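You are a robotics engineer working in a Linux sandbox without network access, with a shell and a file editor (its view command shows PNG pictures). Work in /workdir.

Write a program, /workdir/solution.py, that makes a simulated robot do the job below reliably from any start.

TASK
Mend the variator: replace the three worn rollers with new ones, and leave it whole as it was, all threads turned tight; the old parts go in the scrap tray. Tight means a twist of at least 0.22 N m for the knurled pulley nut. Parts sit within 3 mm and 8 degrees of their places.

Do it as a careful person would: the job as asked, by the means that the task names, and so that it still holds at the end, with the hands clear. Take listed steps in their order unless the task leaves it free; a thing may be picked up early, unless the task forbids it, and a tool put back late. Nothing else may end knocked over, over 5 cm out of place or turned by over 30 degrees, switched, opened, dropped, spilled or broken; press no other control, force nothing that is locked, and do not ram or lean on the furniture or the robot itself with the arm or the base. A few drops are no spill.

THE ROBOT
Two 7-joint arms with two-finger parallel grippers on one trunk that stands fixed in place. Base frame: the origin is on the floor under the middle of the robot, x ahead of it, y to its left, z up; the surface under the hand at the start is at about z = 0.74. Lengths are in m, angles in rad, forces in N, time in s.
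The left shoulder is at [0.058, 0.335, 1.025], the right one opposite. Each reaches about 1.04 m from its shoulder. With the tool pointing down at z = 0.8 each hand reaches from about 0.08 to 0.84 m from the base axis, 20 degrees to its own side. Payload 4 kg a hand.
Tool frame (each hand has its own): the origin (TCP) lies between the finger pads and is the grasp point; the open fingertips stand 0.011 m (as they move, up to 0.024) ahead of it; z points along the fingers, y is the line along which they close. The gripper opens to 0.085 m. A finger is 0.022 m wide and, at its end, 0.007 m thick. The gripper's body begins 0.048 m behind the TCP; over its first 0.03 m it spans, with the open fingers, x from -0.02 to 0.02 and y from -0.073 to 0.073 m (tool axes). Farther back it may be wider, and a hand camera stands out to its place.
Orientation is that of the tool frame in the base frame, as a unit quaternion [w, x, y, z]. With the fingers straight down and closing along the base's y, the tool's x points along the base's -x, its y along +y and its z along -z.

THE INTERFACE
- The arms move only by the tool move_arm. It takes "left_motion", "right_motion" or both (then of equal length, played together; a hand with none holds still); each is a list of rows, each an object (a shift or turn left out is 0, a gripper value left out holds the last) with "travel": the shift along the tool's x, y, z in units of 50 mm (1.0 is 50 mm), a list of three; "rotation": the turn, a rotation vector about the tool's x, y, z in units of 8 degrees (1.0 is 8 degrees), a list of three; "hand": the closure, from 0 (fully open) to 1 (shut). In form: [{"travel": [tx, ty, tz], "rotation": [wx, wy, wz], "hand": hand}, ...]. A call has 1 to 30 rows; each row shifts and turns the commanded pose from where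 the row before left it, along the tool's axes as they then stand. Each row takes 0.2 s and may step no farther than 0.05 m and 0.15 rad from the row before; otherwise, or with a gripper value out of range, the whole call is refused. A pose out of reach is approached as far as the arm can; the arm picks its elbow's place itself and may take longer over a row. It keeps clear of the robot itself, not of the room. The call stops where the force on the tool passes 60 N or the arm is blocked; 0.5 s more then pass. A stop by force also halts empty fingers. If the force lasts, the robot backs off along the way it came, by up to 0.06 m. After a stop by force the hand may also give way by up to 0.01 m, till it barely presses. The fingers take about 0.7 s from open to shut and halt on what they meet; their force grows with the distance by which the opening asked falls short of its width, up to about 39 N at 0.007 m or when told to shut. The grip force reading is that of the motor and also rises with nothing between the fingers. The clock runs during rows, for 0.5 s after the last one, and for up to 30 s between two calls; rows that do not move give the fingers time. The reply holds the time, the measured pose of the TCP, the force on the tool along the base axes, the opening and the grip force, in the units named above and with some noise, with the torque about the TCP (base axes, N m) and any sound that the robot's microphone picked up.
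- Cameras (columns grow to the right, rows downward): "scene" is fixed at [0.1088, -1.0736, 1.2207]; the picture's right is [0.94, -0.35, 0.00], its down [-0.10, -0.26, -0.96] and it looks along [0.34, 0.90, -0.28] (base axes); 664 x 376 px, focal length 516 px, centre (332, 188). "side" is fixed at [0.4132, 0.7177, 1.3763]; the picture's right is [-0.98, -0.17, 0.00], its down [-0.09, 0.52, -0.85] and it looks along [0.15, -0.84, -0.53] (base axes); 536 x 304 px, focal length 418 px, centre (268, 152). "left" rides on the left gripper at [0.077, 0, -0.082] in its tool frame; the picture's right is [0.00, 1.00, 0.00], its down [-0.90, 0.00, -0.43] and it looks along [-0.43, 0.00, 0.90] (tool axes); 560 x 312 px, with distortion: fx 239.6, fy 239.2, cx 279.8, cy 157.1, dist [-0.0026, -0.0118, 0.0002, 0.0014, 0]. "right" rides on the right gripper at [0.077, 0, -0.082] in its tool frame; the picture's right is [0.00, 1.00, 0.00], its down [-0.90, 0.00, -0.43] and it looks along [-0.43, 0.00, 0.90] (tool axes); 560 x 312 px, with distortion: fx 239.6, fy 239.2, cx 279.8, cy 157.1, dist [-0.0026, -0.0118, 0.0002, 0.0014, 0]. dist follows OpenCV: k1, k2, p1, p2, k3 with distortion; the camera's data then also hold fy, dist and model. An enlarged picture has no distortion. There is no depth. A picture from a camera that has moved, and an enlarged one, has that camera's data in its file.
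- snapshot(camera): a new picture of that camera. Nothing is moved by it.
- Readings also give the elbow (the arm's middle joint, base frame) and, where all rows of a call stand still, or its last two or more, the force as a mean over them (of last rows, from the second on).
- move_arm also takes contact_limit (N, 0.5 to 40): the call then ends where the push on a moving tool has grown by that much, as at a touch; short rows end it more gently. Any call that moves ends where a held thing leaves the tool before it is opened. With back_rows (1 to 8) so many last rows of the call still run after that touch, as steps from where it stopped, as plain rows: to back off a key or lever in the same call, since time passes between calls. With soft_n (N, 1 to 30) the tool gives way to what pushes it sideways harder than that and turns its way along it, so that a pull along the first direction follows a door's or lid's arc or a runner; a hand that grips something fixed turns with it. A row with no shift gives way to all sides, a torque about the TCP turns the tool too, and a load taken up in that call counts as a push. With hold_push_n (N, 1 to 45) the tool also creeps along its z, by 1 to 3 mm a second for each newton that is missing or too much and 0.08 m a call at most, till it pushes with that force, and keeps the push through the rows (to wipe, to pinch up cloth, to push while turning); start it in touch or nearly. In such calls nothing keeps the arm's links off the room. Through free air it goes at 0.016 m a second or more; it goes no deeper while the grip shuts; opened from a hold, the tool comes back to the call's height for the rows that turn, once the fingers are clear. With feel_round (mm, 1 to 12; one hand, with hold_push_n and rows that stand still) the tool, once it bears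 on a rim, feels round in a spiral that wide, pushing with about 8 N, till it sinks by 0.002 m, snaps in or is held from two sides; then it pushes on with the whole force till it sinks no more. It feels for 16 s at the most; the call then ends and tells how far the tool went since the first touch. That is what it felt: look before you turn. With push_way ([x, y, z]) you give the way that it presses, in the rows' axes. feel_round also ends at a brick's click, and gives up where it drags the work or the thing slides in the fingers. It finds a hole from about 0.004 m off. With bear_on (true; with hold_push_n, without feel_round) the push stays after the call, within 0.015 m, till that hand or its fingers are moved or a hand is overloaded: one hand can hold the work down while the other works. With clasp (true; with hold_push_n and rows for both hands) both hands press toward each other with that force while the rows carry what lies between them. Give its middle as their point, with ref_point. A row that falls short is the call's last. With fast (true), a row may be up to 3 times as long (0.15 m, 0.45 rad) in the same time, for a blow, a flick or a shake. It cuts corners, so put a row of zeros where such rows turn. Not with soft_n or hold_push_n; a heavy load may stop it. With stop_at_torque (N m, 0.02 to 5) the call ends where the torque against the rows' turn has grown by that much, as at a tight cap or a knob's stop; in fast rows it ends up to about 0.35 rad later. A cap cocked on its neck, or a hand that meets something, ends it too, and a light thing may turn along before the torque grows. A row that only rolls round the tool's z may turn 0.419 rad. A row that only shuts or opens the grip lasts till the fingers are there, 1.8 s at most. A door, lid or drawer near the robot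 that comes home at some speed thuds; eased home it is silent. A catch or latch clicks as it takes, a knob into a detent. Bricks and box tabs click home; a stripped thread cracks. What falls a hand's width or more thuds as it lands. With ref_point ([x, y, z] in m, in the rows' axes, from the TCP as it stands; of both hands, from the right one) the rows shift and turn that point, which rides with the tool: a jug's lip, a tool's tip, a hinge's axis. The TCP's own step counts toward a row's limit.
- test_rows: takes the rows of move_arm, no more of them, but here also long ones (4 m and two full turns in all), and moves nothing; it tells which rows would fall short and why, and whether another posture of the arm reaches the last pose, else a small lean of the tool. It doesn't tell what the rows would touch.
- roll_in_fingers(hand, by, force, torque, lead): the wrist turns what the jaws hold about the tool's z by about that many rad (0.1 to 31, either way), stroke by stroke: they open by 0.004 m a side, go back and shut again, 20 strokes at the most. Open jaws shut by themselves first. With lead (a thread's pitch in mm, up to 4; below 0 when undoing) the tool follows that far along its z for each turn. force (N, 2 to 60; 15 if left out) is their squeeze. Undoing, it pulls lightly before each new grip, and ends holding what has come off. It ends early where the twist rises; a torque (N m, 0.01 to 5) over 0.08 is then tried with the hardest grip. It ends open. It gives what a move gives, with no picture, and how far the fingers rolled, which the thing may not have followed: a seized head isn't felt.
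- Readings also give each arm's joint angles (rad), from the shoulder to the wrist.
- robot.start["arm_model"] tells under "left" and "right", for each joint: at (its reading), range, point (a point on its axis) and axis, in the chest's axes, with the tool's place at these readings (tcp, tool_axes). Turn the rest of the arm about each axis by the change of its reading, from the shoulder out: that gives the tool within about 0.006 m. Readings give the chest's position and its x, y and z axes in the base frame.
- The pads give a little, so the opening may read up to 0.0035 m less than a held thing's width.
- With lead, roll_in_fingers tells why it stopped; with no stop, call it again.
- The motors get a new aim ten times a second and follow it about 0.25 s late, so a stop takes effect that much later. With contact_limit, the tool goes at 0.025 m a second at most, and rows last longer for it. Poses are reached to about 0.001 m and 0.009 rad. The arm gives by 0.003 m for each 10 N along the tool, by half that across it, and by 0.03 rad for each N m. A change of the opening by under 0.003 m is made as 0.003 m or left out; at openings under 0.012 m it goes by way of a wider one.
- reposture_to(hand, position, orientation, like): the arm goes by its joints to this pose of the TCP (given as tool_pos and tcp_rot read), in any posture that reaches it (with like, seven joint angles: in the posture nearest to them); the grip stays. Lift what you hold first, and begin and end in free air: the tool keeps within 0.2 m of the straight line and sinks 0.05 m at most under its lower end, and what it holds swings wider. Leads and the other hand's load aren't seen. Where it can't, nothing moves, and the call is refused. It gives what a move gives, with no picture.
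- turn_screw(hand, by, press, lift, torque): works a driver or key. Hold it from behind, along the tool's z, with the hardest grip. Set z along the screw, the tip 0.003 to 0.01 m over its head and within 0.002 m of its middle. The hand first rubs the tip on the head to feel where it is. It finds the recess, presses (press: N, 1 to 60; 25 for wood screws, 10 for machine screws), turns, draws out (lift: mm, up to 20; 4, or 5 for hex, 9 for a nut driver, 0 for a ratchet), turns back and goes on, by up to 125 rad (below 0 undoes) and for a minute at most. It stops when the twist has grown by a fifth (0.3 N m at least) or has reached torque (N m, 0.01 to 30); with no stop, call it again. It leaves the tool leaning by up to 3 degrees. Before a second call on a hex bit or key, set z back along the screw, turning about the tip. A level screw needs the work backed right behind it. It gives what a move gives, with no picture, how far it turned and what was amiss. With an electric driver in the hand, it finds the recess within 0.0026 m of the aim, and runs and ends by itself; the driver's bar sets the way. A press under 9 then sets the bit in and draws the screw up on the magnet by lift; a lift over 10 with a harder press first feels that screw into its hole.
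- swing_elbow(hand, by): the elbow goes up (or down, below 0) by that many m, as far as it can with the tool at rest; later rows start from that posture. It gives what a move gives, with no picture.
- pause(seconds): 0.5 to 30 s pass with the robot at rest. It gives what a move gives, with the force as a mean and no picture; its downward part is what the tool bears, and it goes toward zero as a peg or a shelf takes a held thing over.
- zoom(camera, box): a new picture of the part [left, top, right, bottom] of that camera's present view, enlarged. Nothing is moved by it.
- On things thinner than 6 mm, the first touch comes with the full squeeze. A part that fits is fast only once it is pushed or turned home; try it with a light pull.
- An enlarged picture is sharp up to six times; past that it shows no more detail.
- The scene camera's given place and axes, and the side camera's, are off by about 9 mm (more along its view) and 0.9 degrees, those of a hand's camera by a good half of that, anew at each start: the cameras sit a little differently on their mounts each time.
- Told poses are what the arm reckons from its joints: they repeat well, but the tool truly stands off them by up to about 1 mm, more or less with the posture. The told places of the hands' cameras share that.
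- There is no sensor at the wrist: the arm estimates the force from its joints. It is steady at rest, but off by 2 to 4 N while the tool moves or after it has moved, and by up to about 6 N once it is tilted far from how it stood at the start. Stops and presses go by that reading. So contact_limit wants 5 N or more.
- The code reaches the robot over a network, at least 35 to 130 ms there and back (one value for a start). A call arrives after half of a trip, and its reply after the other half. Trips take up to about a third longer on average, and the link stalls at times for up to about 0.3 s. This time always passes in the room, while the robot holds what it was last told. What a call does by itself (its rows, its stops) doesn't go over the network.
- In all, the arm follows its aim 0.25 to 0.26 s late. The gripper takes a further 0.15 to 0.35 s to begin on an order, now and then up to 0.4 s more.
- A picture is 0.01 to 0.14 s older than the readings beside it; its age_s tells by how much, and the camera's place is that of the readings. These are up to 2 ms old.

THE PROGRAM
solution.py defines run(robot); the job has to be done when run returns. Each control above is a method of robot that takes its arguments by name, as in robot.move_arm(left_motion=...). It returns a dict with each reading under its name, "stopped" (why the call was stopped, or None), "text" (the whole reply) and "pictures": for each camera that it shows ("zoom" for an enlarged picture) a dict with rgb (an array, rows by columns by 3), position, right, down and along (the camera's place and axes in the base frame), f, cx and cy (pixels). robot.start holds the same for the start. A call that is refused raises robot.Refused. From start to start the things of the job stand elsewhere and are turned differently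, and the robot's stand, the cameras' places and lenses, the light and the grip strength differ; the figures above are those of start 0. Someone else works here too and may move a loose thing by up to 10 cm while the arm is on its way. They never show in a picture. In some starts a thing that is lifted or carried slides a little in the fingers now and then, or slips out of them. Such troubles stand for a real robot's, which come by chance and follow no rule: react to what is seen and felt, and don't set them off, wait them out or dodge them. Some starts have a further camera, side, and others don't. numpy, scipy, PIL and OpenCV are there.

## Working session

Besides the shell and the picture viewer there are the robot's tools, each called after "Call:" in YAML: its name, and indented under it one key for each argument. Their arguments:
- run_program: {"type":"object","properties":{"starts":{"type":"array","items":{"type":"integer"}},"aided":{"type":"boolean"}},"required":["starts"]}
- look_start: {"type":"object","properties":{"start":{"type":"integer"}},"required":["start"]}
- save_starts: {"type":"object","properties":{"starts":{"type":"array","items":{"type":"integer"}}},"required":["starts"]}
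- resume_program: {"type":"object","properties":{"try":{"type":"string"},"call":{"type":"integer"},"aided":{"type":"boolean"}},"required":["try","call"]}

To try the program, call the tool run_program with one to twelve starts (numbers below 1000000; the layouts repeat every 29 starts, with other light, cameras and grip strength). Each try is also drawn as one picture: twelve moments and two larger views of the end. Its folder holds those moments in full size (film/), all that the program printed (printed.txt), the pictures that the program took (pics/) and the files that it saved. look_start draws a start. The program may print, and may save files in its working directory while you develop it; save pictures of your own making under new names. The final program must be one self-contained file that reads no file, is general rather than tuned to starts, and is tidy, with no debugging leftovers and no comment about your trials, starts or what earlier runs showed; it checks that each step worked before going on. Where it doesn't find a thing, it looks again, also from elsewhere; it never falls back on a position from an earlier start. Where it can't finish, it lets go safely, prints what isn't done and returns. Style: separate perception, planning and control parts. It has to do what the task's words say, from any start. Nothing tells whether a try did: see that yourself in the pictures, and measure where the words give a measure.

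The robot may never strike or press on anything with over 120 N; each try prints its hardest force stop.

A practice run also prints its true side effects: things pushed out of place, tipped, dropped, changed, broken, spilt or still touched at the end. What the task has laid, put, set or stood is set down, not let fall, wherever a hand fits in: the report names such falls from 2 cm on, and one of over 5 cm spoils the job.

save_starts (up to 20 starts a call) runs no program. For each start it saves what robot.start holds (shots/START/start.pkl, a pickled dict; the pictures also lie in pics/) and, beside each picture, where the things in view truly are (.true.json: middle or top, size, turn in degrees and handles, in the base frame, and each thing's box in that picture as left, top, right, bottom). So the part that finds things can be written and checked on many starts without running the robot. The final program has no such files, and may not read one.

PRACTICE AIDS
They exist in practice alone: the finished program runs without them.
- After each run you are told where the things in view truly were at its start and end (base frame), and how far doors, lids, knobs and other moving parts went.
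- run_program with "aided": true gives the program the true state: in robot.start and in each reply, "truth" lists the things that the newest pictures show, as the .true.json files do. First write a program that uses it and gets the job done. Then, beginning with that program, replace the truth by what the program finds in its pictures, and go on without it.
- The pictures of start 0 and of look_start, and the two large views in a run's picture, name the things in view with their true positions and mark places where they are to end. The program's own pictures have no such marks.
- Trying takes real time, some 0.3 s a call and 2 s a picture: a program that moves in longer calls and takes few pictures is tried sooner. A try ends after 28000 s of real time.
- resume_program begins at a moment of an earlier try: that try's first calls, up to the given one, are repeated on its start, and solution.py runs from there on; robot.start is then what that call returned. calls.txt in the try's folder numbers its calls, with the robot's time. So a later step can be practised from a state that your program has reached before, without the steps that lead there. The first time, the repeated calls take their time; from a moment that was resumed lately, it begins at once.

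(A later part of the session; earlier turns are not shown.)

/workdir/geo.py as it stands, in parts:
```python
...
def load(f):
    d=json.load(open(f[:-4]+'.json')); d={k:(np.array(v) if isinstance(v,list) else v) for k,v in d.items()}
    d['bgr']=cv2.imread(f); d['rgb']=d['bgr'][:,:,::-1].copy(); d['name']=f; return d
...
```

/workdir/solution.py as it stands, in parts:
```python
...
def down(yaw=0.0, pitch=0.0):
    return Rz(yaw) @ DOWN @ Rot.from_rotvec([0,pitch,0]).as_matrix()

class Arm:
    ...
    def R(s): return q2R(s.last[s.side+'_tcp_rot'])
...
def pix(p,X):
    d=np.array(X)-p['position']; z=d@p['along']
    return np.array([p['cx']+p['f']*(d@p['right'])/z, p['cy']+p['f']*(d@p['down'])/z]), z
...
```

```bash
cd /workdir
mkdir -p src; cat > src/a_geom.py <<'EOF'
"""Mend the variator: take off nut and ramp plate, swap the worn rollers for new ones, close it up tight.

The file has five parts: geometry, perception, planning, control and the job itself.
Lengths are in metres, angles in radians, forces in newtons.
"""
from dataclasses import dataclass
from functools import lru_cache
from itertools import product

import cv2
import numpy as np
from scipy import ndimage
from scipy.spatial.transform import Rotation

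# ======================================================================================
# Geometry: the shapes of the parts and of the hand
# ======================================================================================

BENCH_Z = 0.74

# The variator. Its frame lies in the middle of its foot, with x toward a guide post.
FOOT_HALF, FOOT_TOP = 0.070, 0.010
BOLT_AT, BOLT_R, BOLT_TOP = 0.060, 0.0052, 0.014
RIM_R, RIM_INNER_R, RIM_BOTTOM, RIM_TOP = 0.062, 0.058, 0.044, 0.060
WALL_INNER, WALL_OUTER, WALL_TOP = 0.0097, 0.0127, 0.059
BOSS_R, BOSS_TOP = 0.013, 0.074
SHAFT_R, STUD_R, STUD_TOP = 0.008, 0.005, 0.1035
POST_AT, POST_TOP = 0.055, 0.083
POST_ANGLES = np.radians([0, 120, 240])
SLOT_ANGLES = np.radians([30, 90, 150, 210, 270, 330])
SLOT_AT, SLOT_Z = 0.038, 0.0614

# The ramp plate and the nut. Their frames lie in the middle of their undersides.
PLATE_R, PLATE_TOP = 0.0575, 0.003
SLIDE_FROM, SLIDE_TO, SLIDE_HALF, SLIDE_TOP = 0.045, 0.058, 0.0073, 0.006
HUB_R, BORE_R, HUB_TOP = 0.0157, 0.0085, 0.017
NUT_R, NUT_HOLE_R, NUT_TOP = 0.0168, 0.0062, 0.014
NUT_SEAT = BOSS_TOP + HUB_TOP
THREAD_PITCH, THREAD_LENGTH = 0.00125, 0.007

# A roller's frame lies in its middle, with z along its axis.
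ROLLER_R, ROLLER_HALF = 0.0115, 0.009
TRAY_HALF, TRAY_TOP, TRAY_FLOOR = np.array([0.065, 0.045]), 0.028, 0.004
CRADLE_TOP = 0.010
LEAFLET_SLOPE = np.radians(57)

FULL_OPENING = 0.085
UP = np.array([0.0, 0.0, 1.0])
FINGERS_DOWN = np.diag([-1.0, 1.0, -1.0])


class Trouble(Exception):
    """A step did not work."""


def rotation(vector):
    return cv2.Rodrigues(np.array(vector, float))[0]


def rotation_vector(matrix):
    return Rotation.from_matrix(matrix).as_rotvec()


def unit(vector):
    return vector / np.linalg.norm(vector, axis=-1, keepdims=True)


def heading(angle):
    return np.array([np.cos(angle), np.sin(angle), 0.0])


def bearing(vector):
    return np.arctan2(vector[1], vector[0])


def wrapped(angle, period=2 * np.pi):
    return (angle + period / 2) % period - period / 2


def apart(a, b):
    """Horizontal distance."""
    return np.linalg.norm((np.asarray(a)[..., :2] - np.asarray(b)[..., :2]), axis=-1)


def attitude(yaw, lean=0.0, roll=0.0):
    """The tool pointing down, turned by yaw, then leant about its own y and x."""
    return rotation(yaw * UP) @ FINGERS_DOWN @ rotation([0, lean, 0]) @ rotation([roll, 0, 0])


def tilt_and_yaw(matrix):
    """Splits a tool attitude into the shortest tilt from straight down and a yaw."""
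    axis = np.cross(-UP, matrix[:, 2])
    size = np.linalg.norm(axis)
    tilt = axis * (np.arctan2(size, -matrix[2, 2]) / size) if size > 1e-9 else axis
    return tilt, bearing(-(rotation(-tilt) @ matrix)[:, 0])


class Pose:
    """A place p and an attitude R."""

    def __init__(self, p=(0, 0, 0), R=None):
        self.p = np.array(p, float)
        self.R = np.eye(3) if R is None else R

    @classmethod
    def upright(cls, p, yaw=0.0):
        return cls(p, rotation(yaw * UP))

    @property
    def yaw(self):
        return bearing(self.R[:, 0])

    @property
    def tilt(self):
        """The angle of z from the vertical, either way up."""
        return np.arccos(min(1.0, abs(self.R[2, 2])))

    def __call__(self, points):
        return np.asarray(points, float) @ self.R.T + self.p

    def __matmul__(self, other):
        return Pose(self(other.p), self.R @ other.R)

    def local(self, points):
        return (np.asarray(points, float) - self.p) @ self.R

    def inverse(self):
        return Pose(-self.p @ self.R, self.R.T)

    def shifted(self, shift):
        return Pose(self.p + shift, self.R)

    def nudged(self, step, axes=np.eye(3)):
        """Shifted by step[:3] and turned by step[3:], both taken along the given axes."""
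        return Pose(self.p + axes @ step[:3], rotation(axes @ step[3:]) @ self.R)


@dataclass
class Solid:
    """A box, or with is_round a cylinder about its z."""
    pose: Pose
    half: np.ndarray
    is_round: bool = False

    @classmethod
    def box(cls, low, high):
        low, high = np.array(low, float), np.array(high, float)
        return cls(Pose((low + high) / 2), abs(high - low) / 2)

    @classmethod
    def drum(cls, radius, bottom, top):
        return cls(Pose((bottom + top) / 2 * UP), np.array([radius, radius, (top - bottom) / 2]), True)

    def at(self, frame):
        return Solid(frame @ self.pose, self.half, self.is_round)

    def gap(self, points):
        """Distance from the surface, below zero inside."""
        q = abs(self.pose.local(points))
        if self.is_round:
            q = np.stack([np.hypot(q[:, 0], q[:, 1]), q[:, 2]], 1) - self.half[1:]
        else:
            q = q - self.half
        return np.linalg.norm(np.maximum(q, 0), axis=1) + np.minimum(q.max(1), 0)

    def corners(self, margin=0.0):
        if self.is_round:
            shape = [heading(a) + z * UP for z in (-1, 1) for a in np.arange(32) * np.pi / 16]
        else:
            shape = list(product((-1, 1), repeat=3))
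        return self.pose(np.array(shape) * (self.half + margin))

    def skin(self, spacing):
        """Points spread over the surface."""
        if self.is_round:
            return self.corners()
        sides = [np.linspace(-1, 1, int(2 * h / spacing) + 2) for h in self.half]
        grid = np.array(list(product(*sides)))
        return self.pose(grid[abs(grid).max(1) > 0.999] * self.half)


def placed(solids, frame):
    return [solid.at(frame) for solid in solids]


ROLLER_SOLID = Solid.drum(ROLLER_R, -ROLLER_HALF, ROLLER_HALF)
TRAY_SOLID = Solid.box([*-TRAY_HALF, 0], [*TRAY_HALF, TRAY_TOP])
TRAY_WALLS = [Solid.box([*(s * (TRAY_HALF - 0.004) * w - TRAY_HALF * (1 - w)), 0],
                        [*(s * TRAY_HALF * w + TRAY_HALF * (1 - w)), TRAY_TOP])
              for s in (-1, 1) for w in np.eye(2)]
PART_SOLIDS = {
    "new roller": [ROLLER_SOLID],
    "worn roller": [ROLLER_SOLID],
    "nut": [Solid.drum(NUT_R, 0, NUT_TOP)],
    "plate": [Solid.drum(PLATE_R + 0.001, 0, SLIDE_TOP), Solid.drum(HUB_R, 0, HUB_TOP)],
}
VARIATOR_SOLIDS = [
    Solid.box([-FOOT_HALF, -FOOT_HALF, 0], [FOOT_HALF, FOOT_HALF, FOOT_TOP]),
    Solid.drum(0.02, 0, RIM_BOTTOM),
    Solid.drum(RIM_R, RIM_BOTTOM, RIM_TOP),
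    Solid.drum(SLOT_AT + ROLLER_R, RIM_TOP, BOSS_TOP),
    Solid.drum(SHAFT_R, BOSS_TOP, STUD_TOP),
    *[Solid.drum(0.006, 0, BOLT_TOP).at(Pose([x * BOLT_AT, y * BOLT_AT, 0])) for x, y in product((-1, 1), repeat=2)],
    *[Solid.box([POST_AT - 0.005, -0.0035, RIM_TOP], [POST_AT + 0.006, 0.0035, POST_TOP]).at(Pose.upright([0, 0, 0], a))
      for a in POST_ANGLES],
]


def fingertip(opening):
    """How far the fingertips stand ahead of the TCP: the fingers swing on links."""
    return np.sqrt(0.057 ** 2 - (opening / 2 - 0.0055) ** 2) - 0.0326


def finger_solids(opening):
    """Pads, their backs, knuckles, links and palm, in the tool frame."""
    tip, y = fingertip(opening), opening / 2
    solids = [Solid.box([-0.02, -0.043, -0.08], [0.02, 0.043, -0.048])]
    for s in (-1, 1):
        solids += [Solid.box([-0.011, s * y, tip - 0.038], [0.011, s * (y + 0.0075), tip]),
                   Solid.box([-0.0075, s * (y + 0.0075), tip - 0.04], [0.0075, s * (y + 0.0135), tip - 0.005]),
                   Solid.box([-0.015, s * y, tip - 0.058], [0.015, s * (y + 0.031), tip - 0.038]),
                   Solid.box([-0.02, s * min(y, 0.02), -0.056], [0.02, s * (y + 0.018), tip - 0.058]),
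                   Solid.box([-0.014, s * 0.02, -0.056], [0.014, s * min(y + 0.041, 0.075), tip - 0.058]),
                   Solid.box([-0.014, s * 0.02, -0.098], [0.014, s * max(0.068, y + 0.031), -0.056])]
    return solids


@lru_cache(maxsize=None)
def hand_points(opening):
    """Points on the whole hand, with its camera and wrist, in the tool frame."""
    rest = [Solid.box([-0.06, -0.018, -0.127], [-0.037, 0.018, -0.087]),
            Solid.box([0.069, -0.014, -0.124], [0.104, 0.014, -0.089]),
            Solid.box([0.04, -0.045, -0.175], [0.078, 0.045, -0.145]),
            Solid.drum(0.038, -0.11, -0.08), Solid.drum(0.046, -0.2, -0.145)]
    return np.vstack([s.skin(0.007 if s.pose.p[2] > -0.03 else 0.012) for s in finger_solids(opening) + rest])


@dataclass(eq=False)
class Part:
    """A loose part: a key of PART_SOLIDS and where it is."""
    kind: str
    pose: Pose

    @property
    def solids(self):
        return placed(PART_SOLIDS[self.kind], self.pose)

    @property
    def points(self):
        return np.vstack([solid.corners() for solid in self.solids])


EOF
cat > src/b_percep.py <<'EOF'
# ======================================================================================
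# Perception: pictures, colours, and fits of the known shapes to them
# ======================================================================================

class Eye:
    """A hand camera: its told mount, the error of that mount, and the bench's colour in it."""

    def __init__(self, picture, tool):
        self.mount = tool.inverse() @ camera_pose(picture)
        self.error = Pose()
        self.calibrated = False
        self.bench_z = BENCH_Z
        self.size = np.array(picture["rgb"].shape[1::-1], float)
        self.f, self.centre = picture["f"], np.array([picture["cx"], picture["cy"]])
        self.bench_colour = commonest_colour(picture["rgb"])

    def box_round(self, tool, point, radius):
        """The part of the present view that shows a ball round the point."""
        q = (tool @ self.mount @ self.error).local(point)
        slant = np.linalg.norm(q) / q[2]
        half = self.size / 2 * np.clip(2 * self.f * radius * slant / q[2] / self.size[1], 0.2, 1)
        middle = np.clip(self.centre + self.f * q[:2] / q[2], half, self.size - half)
        return [float(v) for v in (*(middle - half), *(middle + half))]


def camera_pose(picture):
    u, _, vt = np.linalg.svd(np.stack([picture["right"], picture["down"], picture["along"]], 1))
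    return Pose(picture["position"], u @ vt)


def commonest_colour(rgb):
    """The colour of the bench, which fills most of a hand camera's picture."""
    pixels = cv2.blur(rgb.astype(np.float32), (5, 5))[::4, ::4].reshape(-1, 3) + 4
    pixels = pixels[pixels[:, 1] > 45]
    hue = np.log(pixels[:, ::2] / pixels[:, 1:2])
    counts, u, v = np.histogram2d(*hue.T, bins=np.arange(-1, 1, 0.02))
    i, j = np.unravel_index(np.argmax(ndimage.gaussian_filter(counts, 1)), counts.shape)
    return np.median(pixels[np.linalg.norm(hue - [u[i] + 0.01, v[j] + 0.01], axis=1) < 0.05], 0)


class View:
    """One undistorted picture of a hand camera. Colours are taken relative to the bench's."""

    def __init__(self, picture, eye, opening):
        self.eye, self.told = eye, camera_pose(picture)
        self.tool = self.told @ eye.mount.inverse()
        self.f, self.centre = picture["f"], np.array([picture["cx"], picture["cy"]]) - 0.5
        self.image = (cv2.GaussianBlur(picture["rgb"].astype(np.float32), (0, 0), 0.9) + 4) / eye.bench_colour
        self.shape = self.image.shape[:2]
        log = np.log(self.image)
        self.red, self.blue, self.light = log[..., 0] - log[..., 1], log[..., 2] - log[..., 1], log[..., 1]
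        self.hand = self.cover(placed(finger_solids(opening), self.tool), 0.001 if eye.calibrated else 0.007)

    @property
    def camera(self):
        return self.told @ self.eye.error

    def project(self, points, camera=None):
        q = (camera or self.camera).local(points)
        return q[..., :2] / np.maximum(q[..., 2:], 0.005) * self.f + self.centre

    def on_level(self, pixel, z):
        """Where the ray through a pixel meets the level z, or None if it does not go down."""
        camera = self.camera
        ray = camera.R @ [*((pixel - self.centre) / self.f), 1]
        return camera.p + ray * (z - camera.p[2]) / ray[2] if ray[2] < -0.1 else None

    def pixel_size(self, point):
        return self.camera.local(point)[2] / self.f

    def cover(self, solids, margin=0.0):
        """The pixels that the solids take up."""
        mask = np.zeros(self.shape, np.uint8)
        for solid in solids:
            pixels = np.clip(self.project(solid.corners(margin)), -9999, 9999)
            cv2.fillConvexPoly(mask, cv2.convexHull(pixels.round().astype(np.int32)), 1)
        return mask > 0

    def read(self, image, points):
        """The image's values at the points; zero outside the picture."""
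        x, y = np.moveaxis(self.project(points).round().astype(int), -1, 0)
        inside = (x >= 0) & (x < self.shape[1]) & (y >= 0) & (y < self.shape[0])
        return image[y * inside, x * inside] * inside

    def colour(self, name):
        """The pixels that have the colour of the named stuff."""
        red, blue, light = self.red, self.blue, self.light
        grey = (abs(red + 0.12) < 0.13) & (abs(blue - 0.14) < 0.16) & (blue - red > 0.11)
        return ~self.hand & {
            "bench": lambda: (np.hypot(red, blue) < 0.075) & (light > -0.9),
            "foot": lambda: (abs(red + 0.45) < 0.17) & (abs(blue - 0.35) < 0.15),
            "tray": lambda: (red > 0.45) & (blue < 0.3),
            "cradle": lambda: (abs(red - 0.1) < 0.1) & (abs(blue + 0.24) < 0.13),
            "paper": lambda: grey & (light > 0.1),
            "plate": lambda: grey,
            "nut": lambda: (abs(red - 0.05) < 0.2) & (abs(blue + 0.45) < 0.28),
            "sound roller": lambda: blue < -0.65,
            "new roller": lambda: (blue > 0.5) & (red < -0.25),
            "worn roller": lambda: grey & (light < -0.55),
        }[name]()


def blobs(mask, least=6):
    """The connected pieces of a mask, each as an array of pixels (x, y)."""
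    labels, _ = ndimage.label(mask, np.ones((3, 3)))
    pieces = []
    for number, (rows, columns) in enumerate(ndimage.find_objects(labels), 1):
        y, x = np.nonzero(labels[rows, columns] == number)
        if len(x) >= least:
            pieces.append(np.stack([x + columns.start, y + rows.start], 1))
    return pieces


def solve(misfit, spread, softness, rounds=6):
    """Robust least squares for a small step; spread is each unknown's prior range (0 fixes it)."""
    spread = np.array(spread, float)
    step, free = np.zeros(len(spread)), np.flatnonzero(spread)
    for _ in range(rounds):
        errors = misfit(step)
        slopes = np.stack([(misfit(step + 1e-5 * np.eye(len(step))[i]) - errors) / 1e-5 for i in free], 1)
        weighted = slopes.T / (softness ** 2 + errors ** 2)
        prior = spread[free] ** -2.0
        step[free] -= np.linalg.solve(weighted @ slopes + np.diag(prior), weighted @ errors + prior * step[free])
    return step


# ---- Outlines: parts known by their edges ---------------------------------------------

class Outline:
    """Sample points on a part's level edges, and the discs on its axis that can hide them.

    A row of edges holds a point, its outward direction and its side: 1 if it shows only on the side
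    away from the camera, -1 only on the near side, 0 on both.
    """

    def __init__(self, edges, discs):
        self.edges, self.discs = np.vstack(edges), np.array(discs, float).reshape(-1, 2)

    def on(self, other, height):
        """This outline standing on another one at the given height."""
        return Outline([other.edges, self.edges + np.eye(7)[2] * height],
                       np.vstack([other.discs, self.discs + [0, height]]))

    def seen(self, view, pose):
        """The points in sight, in the part's frame, with their pixels and the edges' normals there."""
        points, outward, side = self.edges[:, :3], self.edges[:, 3:6], self.edges[:, 6]
        rays = pose.local(view.camera.p) - points
        keep = side * (unit(rays) * outward).sum(1) < 0.03
        for radius, z in self.discs:
            crossing = points + rays * ((z - points[:, 2]) / rays[:, 2])[:, None]
            keep &= (points[:, 2] > z - 1e-4) | (np.hypot(crossing[:, 0], crossing[:, 1]) > radius + 0.0008)
        keep &= view.read(~view.hand, pose(points))
        points, along = points[keep], np.cross(UP, outward[keep])
        pixels = view.project(pose(points))
        tangents = unit(view.project(pose(points + 1e-4 * along)) - pixels)
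        return points, pixels, tangents[:, ::-1] * [1, -1]


def circle(radius, z, count, side=0, centre=(0, 0), start=0.0):
    angles = start + np.arange(count) * 2 * np.pi / count
    return np.array([[*(radius * heading(a) + [*centre, z]), *heading(a), side] for a in angles])


def straight(start, end, z, count, yaw, side=0):
    """An edge from start to end, with the outside on its right, turned by yaw about the axis."""
    frame, start, end = Pose.upright(z * UP, yaw), np.array([*start, 0]), np.array([*end, 0])
    outward = frame.R @ np.cross(unit(end - start), UP)
    return np.array([[*frame(start + (end - start) * (i + 0.5) / count), *outward, side] for i in range(count)])


def plate_outline():
    rim = np.vstack([circle(PLATE_R, PLATE_TOP, 72, 1), circle(PLATE_R, 0, 72, -1)])
    between_slides = abs(wrapped(np.arctan2(rim[:, 1], rim[:, 0]), 2 * np.pi / 3)) > 0.17
    corners = [(SLIDE_TO, SLIDE_HALF), (SLIDE_FROM, SLIDE_HALF), (SLIDE_FROM, -SLIDE_HALF), (SLIDE_TO, -SLIDE_HALF)]
    slides = [straight(a, b, z, 5, yaw, side) for yaw in POST_ANGLES for a, b in zip(corners, corners[1:])
              for z, side in ((SLIDE_TOP, 1), (PLATE_TOP, -1))]
    return Outline([rim[between_slides], circle(HUB_R, HUB_TOP, 24), circle(BORE_R, HUB_TOP, 24), *slides],
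                   [(PLATE_R, 0), (PLATE_R, PLATE_TOP), (HUB_R, HUB_TOP)])


def dish_outline():
    foot = [straight((FOOT_HALF, -0.065), (FOOT_HALF, 0.065), z, 16, k * np.pi / 2, side)
            for k in range(4) for z, side in ((FOOT_TOP, 1), (0, -1))]
    bolts = [circle(BOLT_R, BOLT_TOP, 6, 0, (x * BOLT_AT, y * BOLT_AT), np.pi / 6)
             for x, y in product((-1, 1), repeat=2)]
    return Outline([*foot, *bolts, circle(RIM_R, RIM_TOP, 60)], [(RIM_R, RIM_TOP), (RIM_R, RIM_BOTTOM)])


def inside_outline():
    walls = [straight((0.026, s * WALL_OUTER), (0.054, s * WALL_OUTER), WALL_TOP, 4, yaw)
             for yaw in SLOT_ANGLES for s in (-1, 1)]
    return Outline([circle(RIM_INNER_R, RIM_TOP, 60), circle(BOSS_R, BOSS_TOP, 20), circle(STUD_R, STUD_TOP, 20),
                    *walls], [(SHAFT_R, NUT_SEAT), (STUD_R, STUD_TOP)])


PLATE_OUTLINE = plate_outline()
NUT_OUTLINE = Outline([circle(NUT_R, NUT_TOP, 48), circle(NUT_HOLE_R, NUT_TOP, 32)], [(NUT_R, 0), (NUT_R, NUT_TOP)])
OPEN_OUTLINE = inside_outline().on(dish_outline(), 0)
COVERED_OUTLINE = PLATE_OUTLINE.on(dish_outline(), BOSS_TOP)
WHOLE_OUTLINE = NUT_OUTLINE.on(COVERED_OUTLINE, NUT_SEAT)


def match_outline(view, outline, guess, reach, yaws=(0.0,), depths=(0.0,)):
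    """Slides the outline over the picture; gives the pose that lies best on its edges, and a score."""
    coarse = max(1.0, reach / view.pixel_size(guess.p) / 24)
    image = cv2.resize(np.sqrt(view.image), None, fx=1 / coarse, fy=1 / coarse, interpolation=cv2.INTER_AREA)
    dx, dy = cv2.Sobel(image, -1, 1, 0) / 8, cv2.Sobel(image, -1, 0, 1) / 8
    bins, span = 12, int(np.ceil(reach / view.pixel_size(guess.p) / coarse))
    across = np.array([np.linalg.norm(dx * np.cos(a) + dy * np.sin(a), axis=2) for a in np.arange(bins) * np.pi / bins])
    strength = np.maximum(across - 1.5 * np.roll(across, bins // 2, 0), 0)
    strength = ndimage.gaussian_filter(strength / (strength + 0.03), (0, 0.7, 0.7))
    windows = np.lib.stride_tricks.sliding_window_view(
        np.pad(strength, ((0, 0), (span, span + 1), (span, span + 1))), (2 * span + 1,) * 2, (1, 2))
    camera, best = view.camera, (0.0, guess)
    for yaw, depth in product(yaws, depths):
        pose = Pose(guess.p + depth * unit(guess.p - camera.p), guess.R @ rotation(yaw * UP))
        _, pixels, normals = outline.seen(view, pose)
        if len(pixels) < 20:
            continue
        x, y = ((pixels + 0.5) / coarse).astype(int).T
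        kind = np.round(np.arctan2(normals[:, 1], normals[:, 0]) / np.pi * bins).astype(int) % bins
        scores = windows[kind, y, x].mean(0)
        row, column = np.unravel_index(np.argmax(scores), scores.shape)
        if scores[row, column] > best[0]:
            shift = camera.R @ [column - span, row - span, 0] * coarse * view.pixel_size(pose.p)
            best = scores[row, column], pose.shifted(shift)
    return best[1], best[0]


def find_edges(view, outline, pose, span):
    """For the outline's points in sight: the points, the nearest strong edge, its normal, and if there is one."""
    points, pixels, normals = outline.seen(view, pose)
    steps = np.arange(-span - 0.5, span + 0.6, 0.5)
    lines = pixels[:, None] + normals[:, None] * steps[:, None]
    lines = np.stack([lines + k * normals[:, None, ::-1] * [1, -1] for k in (-1.2, 0, 1.2)])
    profiles = np.stack([ndimage.map_coordinates(view.image[..., c], [lines[..., 1], lines[..., 0]], order=1,
                                                 mode="nearest").mean(0) for c in range(3)], -1)
    slope = np.linalg.norm(profiles[:, 2:] - profiles[:, :-2], axis=-1)
    peaks = (slope[:, 1:-1] >= slope[:, :-2]) & (slope[:, 1:-1] > slope[:, 2:])
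    merit = peaks * np.sqrt(slope[:, 1:-1]) * np.exp(-(steps[2:-2] / span) ** 2)
    rows, i = np.arange(len(points)), np.argmax(merit, 1)
    before, top, after = slope[rows, i], slope[rows, i + 1], slope[rows, i + 2]
    offset = steps[i + 2] + 0.25 * np.clip((after - before) / np.maximum(2 * top - before - after, 1e-6), -2, 2)
    return points, pixels + normals * offset[:, None], normals, peaks[rows, i] & (top > 0.025)


def edge_misfit(view, edges, pose, camera=None):
    points, found, normals, good = edges
    return ((view.project(pose(points), camera) - found) * normals).sum(1)[good]


def agreement(views, outline, pose):
    """The share of the outline's points in sight that lie on an edge."""
    hits = total = 0
    for view in views:
        edges = find_edges(view, outline, pose, 3)
        hits += (abs(edge_misfit(view, edges, pose)) < max(1.0, 0.0004 / view.pixel_size(pose.p))).sum()
        total += len(edges[0])
    return hits / max(total, 30)


def fit_outline(views, outline, guess, spread, start=None, axes=np.eye(3)):
    """Refines a pose on the pictures' edges. spread says how far it may be from the guess."""
    pose = start or guess
    for span in (6, 4, 3, 2.5):
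        edges = [find_edges(view, outline, pose, span) for view in views]
        base = np.r_[(pose.p - guess.p) @ axes, rotation_vector(pose.R @ guess.R.T) @ axes]
        step = solve(lambda s: np.concatenate([edge_misfit(v, e, guess.nudged(s, axes)) for v, e in zip(views, edges)]),
                     spread, span / 3, start=base)
        pose = guess.nudged(step, axes)
    return pose


def calibrate(views, outline, sightings):
    """Finds the camera's true mount and the variator's pose from pictures of it from several sides.

    sightings are the variator's poses as each picture alone shows it. Gives the pose and its agreement.
    """
    eye = views[0].eye
    edges = [find_edges(view, outline, pose, 3) for view, pose in zip(views, sightings)]
    guess = Pose.upright([*np.mean([pose.p[:2] for pose in sightings], 0), BENCH_Z], sightings[0].yaw)
    spread = [0.05, 0.05, 0.0006, 0, 0, 0.1] + [0.008] * 3 + [0.012] * 3

    def misfit(step):
        pose, error = guess.nudged(step[:6]), Pose().nudged(step[6:])
        return np.concatenate([edge_misfit(v, e, pose, v.told @ error) for v, e in zip(views, edges)])

    step = None
    for softness in (20, 4, 2, 1.5, 1.5):
        step = solve(misfit, spread, softness, start=step)
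        pose, eye.error = guess.nudged(step[:6]), Pose().nudged(step[6:])
        if softness < 4:
            edges = [find_edges(view, outline, pose, 3) for view in views]
    return pose, min(agreement([view], outline, pose) for view in views)


def spot_variator(view):
    """The likeliest place of the variator in a wide view, and its score. Its foot lies on bare bench."""
    best, foot = (None, 0.0), view.colour("foot")
    for blob in blobs(ndimage.binary_dilation(foot, iterations=4), 250):
        middle = view.on_level(blob.mean(0), BENCH_Z + FOOT_TOP)
        if middle is None or not 0.2 < np.hypot(*middle[:2]) < 1.0:
            continue
        guess = Pose([*middle[:2], BENCH_Z])
        pose, score = match_outline(view, WHOLE_OUTLINE, guess, 0.07, np.radians(np.arange(0, 90, 6)), (-0.01, 0.01))
        pose = Pose.upright(view.on_level(view.project(pose.p), BENCH_Z), pose.yaw)
        ring = pose(circle(0.105, 0, 60)[:, :3])
        bare = view.read(view.colour("bench"), ring).sum() / max(30, view.read(~view.hand, ring).sum())
        if bare > 0.4 and score > best[1]:
            best = pose, score
    return best


# ---- Silhouettes: rollers and the tray, known by their colour --------------------------

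DIRECTIONS = np.array([heading(a)[:2] for a in np.arange(32) * np.pi / 16])


def silhouette(view, kind, point, size):
    """The pixels of that colour round the point, or None."""
    mask, scale = view.colour(kind), view.pixel_size(point)
    near = [blob for blob in blobs(ndimage.binary_opening(mask), 0.03 * (size / scale) ** 2)
            if np.linalg.norm(blob - view.project(point), axis=1).min() < 0.5 * size / scale]
    return max(near, key=len) if near else None


def fit_silhouette(sightings, corners, guess, spread, axes=np.eye(3), directions=DIRECTIONS):
    """Fits a convex shape to its silhouettes, given as (view, pixels). Gives the pose and the misfit in metres."""
    extents = [(pixels @ directions.T).max(0) + 0.5 for _, pixels in sightings]

    def misfit(step):
        pose = guess.nudged(step[:6], axes)
        return np.concatenate([((view.project(pose(corners)) @ directions.T).max(0) - extent) * view.pixel_size(guess.p)
                               + step[6] for (view, _), extent in zip(sightings, extents)])

    step = solve(misfit, [*spread, 0.0004], 0.003, 4)
    step = solve(misfit, [*spread, 0.0004], 0.0006, 4, start=step)
    return guess.nudged(step[:6], axes), np.sqrt(np.mean(misfit(step) ** 2))


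def lying(point, yaw):
    """The pose of a roller whose axis lies level, along yaw."""
    return Pose(point, rotation(yaw * UP) @ rotation([0, np.pi / 2, 0]))


def fit_roller(sightings, point, z_spread):
    """A roller's pose, lying any way or standing, and the misfit. point is its rough place if it lies."""
    corners = ROLLER_SOLID.corners()
    starts = [(lying(point, yaw), 1.0) for yaw in np.arange(4) * np.pi / 4]
    starts.append((Pose(point - (ROLLER_R - ROLLER_HALF) * UP), 0.0))
    return min((fit_silhouette(sightings, corners, pose, [0.05, 0.05, z_spread, 0, 0, turn]) for pose, turn in starts),
               key=lambda fit: fit[1])


def fit_tray(view, bench_z):
    """The tray's pose if the picture shows all of it, else None."""
    for blob in blobs(ndimage.binary_closing(view.colour("tray"), iterations=2), 300):
        middle = view.on_level(blob.mean(0), bench_z + TRAY_TOP / 2)
        if middle is None or not 0.004 < len(blob) * view.pixel_size(middle) ** 2 < 0.02:
            continue
        pose, misfit = min((fit_silhouette([(view, blob)], TRAY_SOLID.corners(-0.001),
                                           Pose.upright([*middle[:2], bench_z], yaw), [0.05, 0.05, 0, 0, 0, 1])
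                            for yaw in np.arange(4) * np.pi / 4), key=lambda fit: fit[1])
        if misfit < 0.003:
            return pose
    return None


def slot_contents(views, variator):
    """What each channel of the open variator holds: a kind of roller, or None."""
    contents = []
    for angle in SLOT_ANGLES:
        back = [[SLOT_AT + ROLLER_R * np.sin(a), y, SLOT_Z + ROLLER_R * np.cos(a)]
                for a in np.linspace(-0.7, 0.7, 7) for y in np.linspace(-0.005, 0.005, 5)]
        points = (variator @ Pose.upright([0, 0, 0], angle))(back)
        seen = sum(view.read(~view.hand, points).sum() for view in views)
        share = {kind: sum(view.read(view.colour(kind), points).sum() for view in views) / max(seen, 1)
                 for kind in ("sound roller", "new roller", "worn roller")}
        kind = max(share, key=share.get)
        contents.append(kind if share[kind] > 0.4 else None)
    return contents


# ---- The scene: what the pictures so far have shown ------------------------------------

class Scene:
    """Where things are on the bench. Every wide view brings it up to date."""

    CELL = 0.004

    def __init__(self):
        self.bench_z = BENCH_Z
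        self.variator = None
        self.fitted = ["plate", "nut"]
        self.tray = None
        self.leaflet = None
        self.parts = []
        x, y = np.meshgrid(np.arange(0.1, 1.1, self.CELL), np.arange(-0.8, 0.8, self.CELL), indexing="ij")
        self.cells = np.stack([x, y, np.full_like(x, BENCH_Z)], -1)
        self.bare = np.zeros(x.shape, bool)
        self.cradles = np.zeros(x.shape, bool)

    def seat(self, kind):
        """Where the plate or the nut belongs."""
        return self.variator.shifted((BOSS_TOP if kind == "plate" else NUT_SEAT) * UP)

    def slot(self, index):
        """Where a roller belongs."""
        angle = self.variator.yaw + SLOT_ANGLES[index]
        return lying(self.variator.p + SLOT_AT * heading(angle) + SLOT_Z * UP, angle + np.pi / 2)

    def outline(self):
        return [OPEN_OUTLINE, COVERED_OUTLINE, WHOLE_OUTLINE][len(self.fitted)]

    def loose(self, kind):
        return [part for part in self.parts if part.kind == kind]

    def in_tray(self, point):
        return self.tray is not None and bool((abs(self.tray.local(point)[:2]) < TRAY_HALF).all())

    def variator_solids(self):
        if self.variator is None:
            return []
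        return placed(VARIATOR_SOLIDS, self.variator) + [
            solid for kind in self.fitted for solid in Part(kind, self.seat(kind)).solids]

    def solids(self, but=None):
        return (self.variator_solids() + (placed(TRAY_WALLS, self.tray) if self.tray else [])
                + ([self.leaflet] if self.leaflet else [])
                + [solid for part in self.parts if part is not but for solid in part.solids])

    def distance_map(self, mask):
        """A function that gives the horizontal distance of points from the cells of the mask."""
        distance = ndimage.distance_transform_edt(~mask) * self.CELL if mask.any() else np.ones(mask.shape)

        def at(points):
            index = (np.atleast_2d(points)[:, :2] - self.cells[0, 0, :2]) / self.CELL
            return ndimage.map_coordinates(distance, index.T, order=1, mode="nearest")
        return at

    def note(self, view):
        self.note_leaflet(view)
        self.tray = fit_tray(view, self.bench_z) or self.tray
        tall = self.variator_solids() + ([self.leaflet] if self.leaflet else [])
        open_view = ~view.hand & ~view.cover(tall, 0.002)
        self.note_bench(view, open_view)
        for kind in ("new roller", "worn roller"):
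            self.note_rollers(view, open_view, kind)

    def note_bench(self, view, open_view):
        sight = self.cells - view.camera.p
        seen = view.read(open_view, self.cells) & (apart(sight, [0, 0]) < -1.3 * sight[..., 2])
        self.bare[seen] = view.read(ndimage.binary_closing(view.colour("bench"), border_value=1), self.cells[seen])
        self.cradles[seen] = view.read(view.colour("cradle"), self.cells[seen] + 0.005 * UP)
        self.cradles = ndimage.binary_opening(self.cradles, np.ones((3, 3)))

    def note_leaflet(self, view):
        """Finds the lower edge of the leaflet beyond the variator and takes it for a slanting wall."""
        if self.leaflet is not None:
            return
        paper, bench = view.colour("paper"), view.colour("bench")
        ahead, along = np.meshgrid(np.arange(0.09, 0.4, 0.002), np.arange(-0.35, 0.35, 0.005), indexing="ij")
        strips, best = np.stack([ahead, along, 0 * ahead], -1), 0.15
        for yaw in np.radians(np.arange(-30, 30.1, 1.5)):
            frame = Pose.upright(self.variator.p, yaw)
            length = (view.read(bench, frame(strips))[:-4] & view.read(paper, frame(strips))[4:]).sum(1) * 0.005
            length = ndimage.uniform_filter1d(length, 3)
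            if length.max() > best:
                best = length.max()
                edge = Pose(frame([ahead[np.argmax(length) + 2, 0], 0, 0]),
                            frame.R @ rotation([0, np.pi / 2 - LEAFLET_SLOPE, 0]))
                self.leaflet = Solid.box([0, -0.5, 0], [0.3, 0.5, 0.33]).at(edge)

    def note_rollers(self, view, open_view, kind):
        """Moves, adds and drops rollers of a kind, as far as the view shows their places."""
        plates = view.cover([solid for part in self.loose("plate") for solid in part.solids], 0.004)
        mask = view.colour(kind) & (open_view & ~plates if kind == "worn roller" else True)
        found = []
        for blob in blobs(ndimage.binary_opening(mask), 12):
            point = view.on_level(blob.mean(0), self.bench_z + ROLLER_R)
            if point is not None and self.may_be_roller(view, blob, point):
                found.append(point)
        for part in self.loose(kind):
            distances = [apart(point, part.pose.p) for point in found]
            if distances and min(distances) < 0.016:
                point = found.pop(int(np.argmin(distances)))
                if min(distances) > 0.006 and view.read(open_view, part.points).all():
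                    part.pose = Pose(point, part.pose.R)
            elif view.read(open_view, part.points).all():
                self.parts.remove(part)
        self.parts += [Part(kind, Pose(point)) for point in found]

    def may_be_roller(self, view, blob, point):
        scale = view.pixel_size(point)
        in_dish = apart(view.on_level(blob.mean(0), self.bench_z + SLOT_Z), self.variator.p) < RIM_R
        printed = self.leaflet is not None and self.leaflet.pose.local(point)[0] > -0.005
        return (1.2e-4 < len(blob) * scale ** 2 < 1.3e-3 and np.ptp(blob, axis=0).max() * scale < 0.06
                and scale < 0.003 and not in_dish and not printed)


EOF
python3 - <<'EOF'
s=open('/workdir/src/b_percep.py').read()
s=s.replace('''def solve(misfit, spread, softness, rounds=6):''','''def solve(misfit, spread, softness, rounds=6, start=None):''')
s=s.replace('''    step, free = np.zeros(len(spread)), np.flatnonzero(spread)
''','''    step, free = np.zeros(len(spread)) if start is None else start * (spread > 0), np.flatnonzero(spread)
''')
open('/workdir/src/b_percep.py','w').write(s)
EOF
cat > t1.py <<'EOF'
import pickle, json, time
exec(open('src/a_geom.py').read()+open('src/b_percep.py').read())
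np.set_printoptions(precision=3,suppress=True,linewidth=170)
for s in range(29):
    d=pickle.load(open(f'shots/{s}/start.pkl','rb')); t=json.load(open(f'shots/{s}/pics/000_scene.true.json'))['things']
    V=[th['centre'] for th in t if 'nut' in th['name']][0]; out=f'{s}'
    for cam in ('left','right'):
        p=d['pictures'][cam]; q=d[cam+'_tcp_rot']; tool=Pose(d[cam+'_tool_pos'],Rotation.from_quat([*q[1:],q[0]]).as_matrix())
        t0=time.time(); v=View(p,Eye(p,tool),0.085); pose,sc=spot_variator(v)
        out+=f'  | {None if pose is None else np.round((pose.p-V)[:2]*1000)} {None if pose is None else round(np.degrees(pose.yaw))} {sc:.2f}'
    print(out)
EOF
python3 t1.py
```

```text
0  | [2. 6.] 6 0.44  | [ 275. -150.] 6 0.58
1  | [267.  70.] 78 0.50  | [6. 6.] 0 0.45
2  | [10. -1.] 0 0.42  | [ 300. -119.] 6 0.64
3  | [7. 4.] 0 0.41  | [ 283. -174.] 6 0.44
4  | [  7. -16.] 0 0.41  | [ 252. -175.] 6 0.55
5  | [13. -4.] 0 0.46  | [ 294. -100.] 0 0.48
6  | [2. 1.] 0 0.38  | [11. -2.] 0 0.38
7  | [ 9. -9.] 0 0.41  | [15. -1.] 0 0.38
8  | [7. 4.] 0 0.42  | [ 299. -188.] 0 0.51
9  | [ 4. -5.] 0 0.45  | [ 7. -8.] 0 0.40
10  | [ 9. -1.] 0 0.40  | [15.  2.] 0 0.48
11  | [-9. -1.] 0 0.38  | [ 9. -3.] 0 0.26
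12  | [7. 0.] 0 0.45  | [16.  8.] 0 0.44
13  | [253.  65.] 84 0.50  | [ 5. -9.] 0 0.32
14  | [  7. -15.] 0 0.39  | [5. 3.] 0 0.47
15  | [247.   8.] 0 0.51  | [  4. -13.] 0 0.35
16  | [12.  1.] 0 0.39  | [  4. -14.] 0 0.35
17  | [270.  60.] 84 0.45  | [9. 9.] 0 0.35
18  | [ 9. -2.] 0 0.40  | [ 292. -157.] 6 0.52
19  | [3. 2.] 0 0.37  | [17. -8.] 0 0.35
20  | [10.  3.] 0 0.46  | [7. 6.] 0 0.41
21  | [10.  9.] 0 0.40  | [11.  3.] 0 0.41
22  | [  7. -10.] 0 0.44  | [-0.  1.] 0 0.40
23  | [-1. -6.] 0 0.41  | [-6.  2.] 0 0.39
24  | [-6.  5.] 0 0.41  | [ 8. -8.] 0 0.39
25  | [259.  84.] 0 0.50  | [10.  4.] 0 0.39
26  | [242.  32.] 6 0.41  | [  1. -24.] 0 0.38
27  | [16. -8.] 0 0.43  | [ 8. -4.] 0 0.35
28  | [ 6. -6.] 0 0.36  | [-290. -725.] 0 0.24
```

```bash
cd /workdir; ls; wc -l src/*
```

```text
c1.py
e1.py
g1.py
g2.py
g3.py
geo.py
he0.npy
lib.py
m.png
m1.png
mont.py
pics
runs
shots
solution.py
src
start0
summ.py
t1.py
  252 src/a_geom.py
  500 src/b_percep.py
  752 total
```

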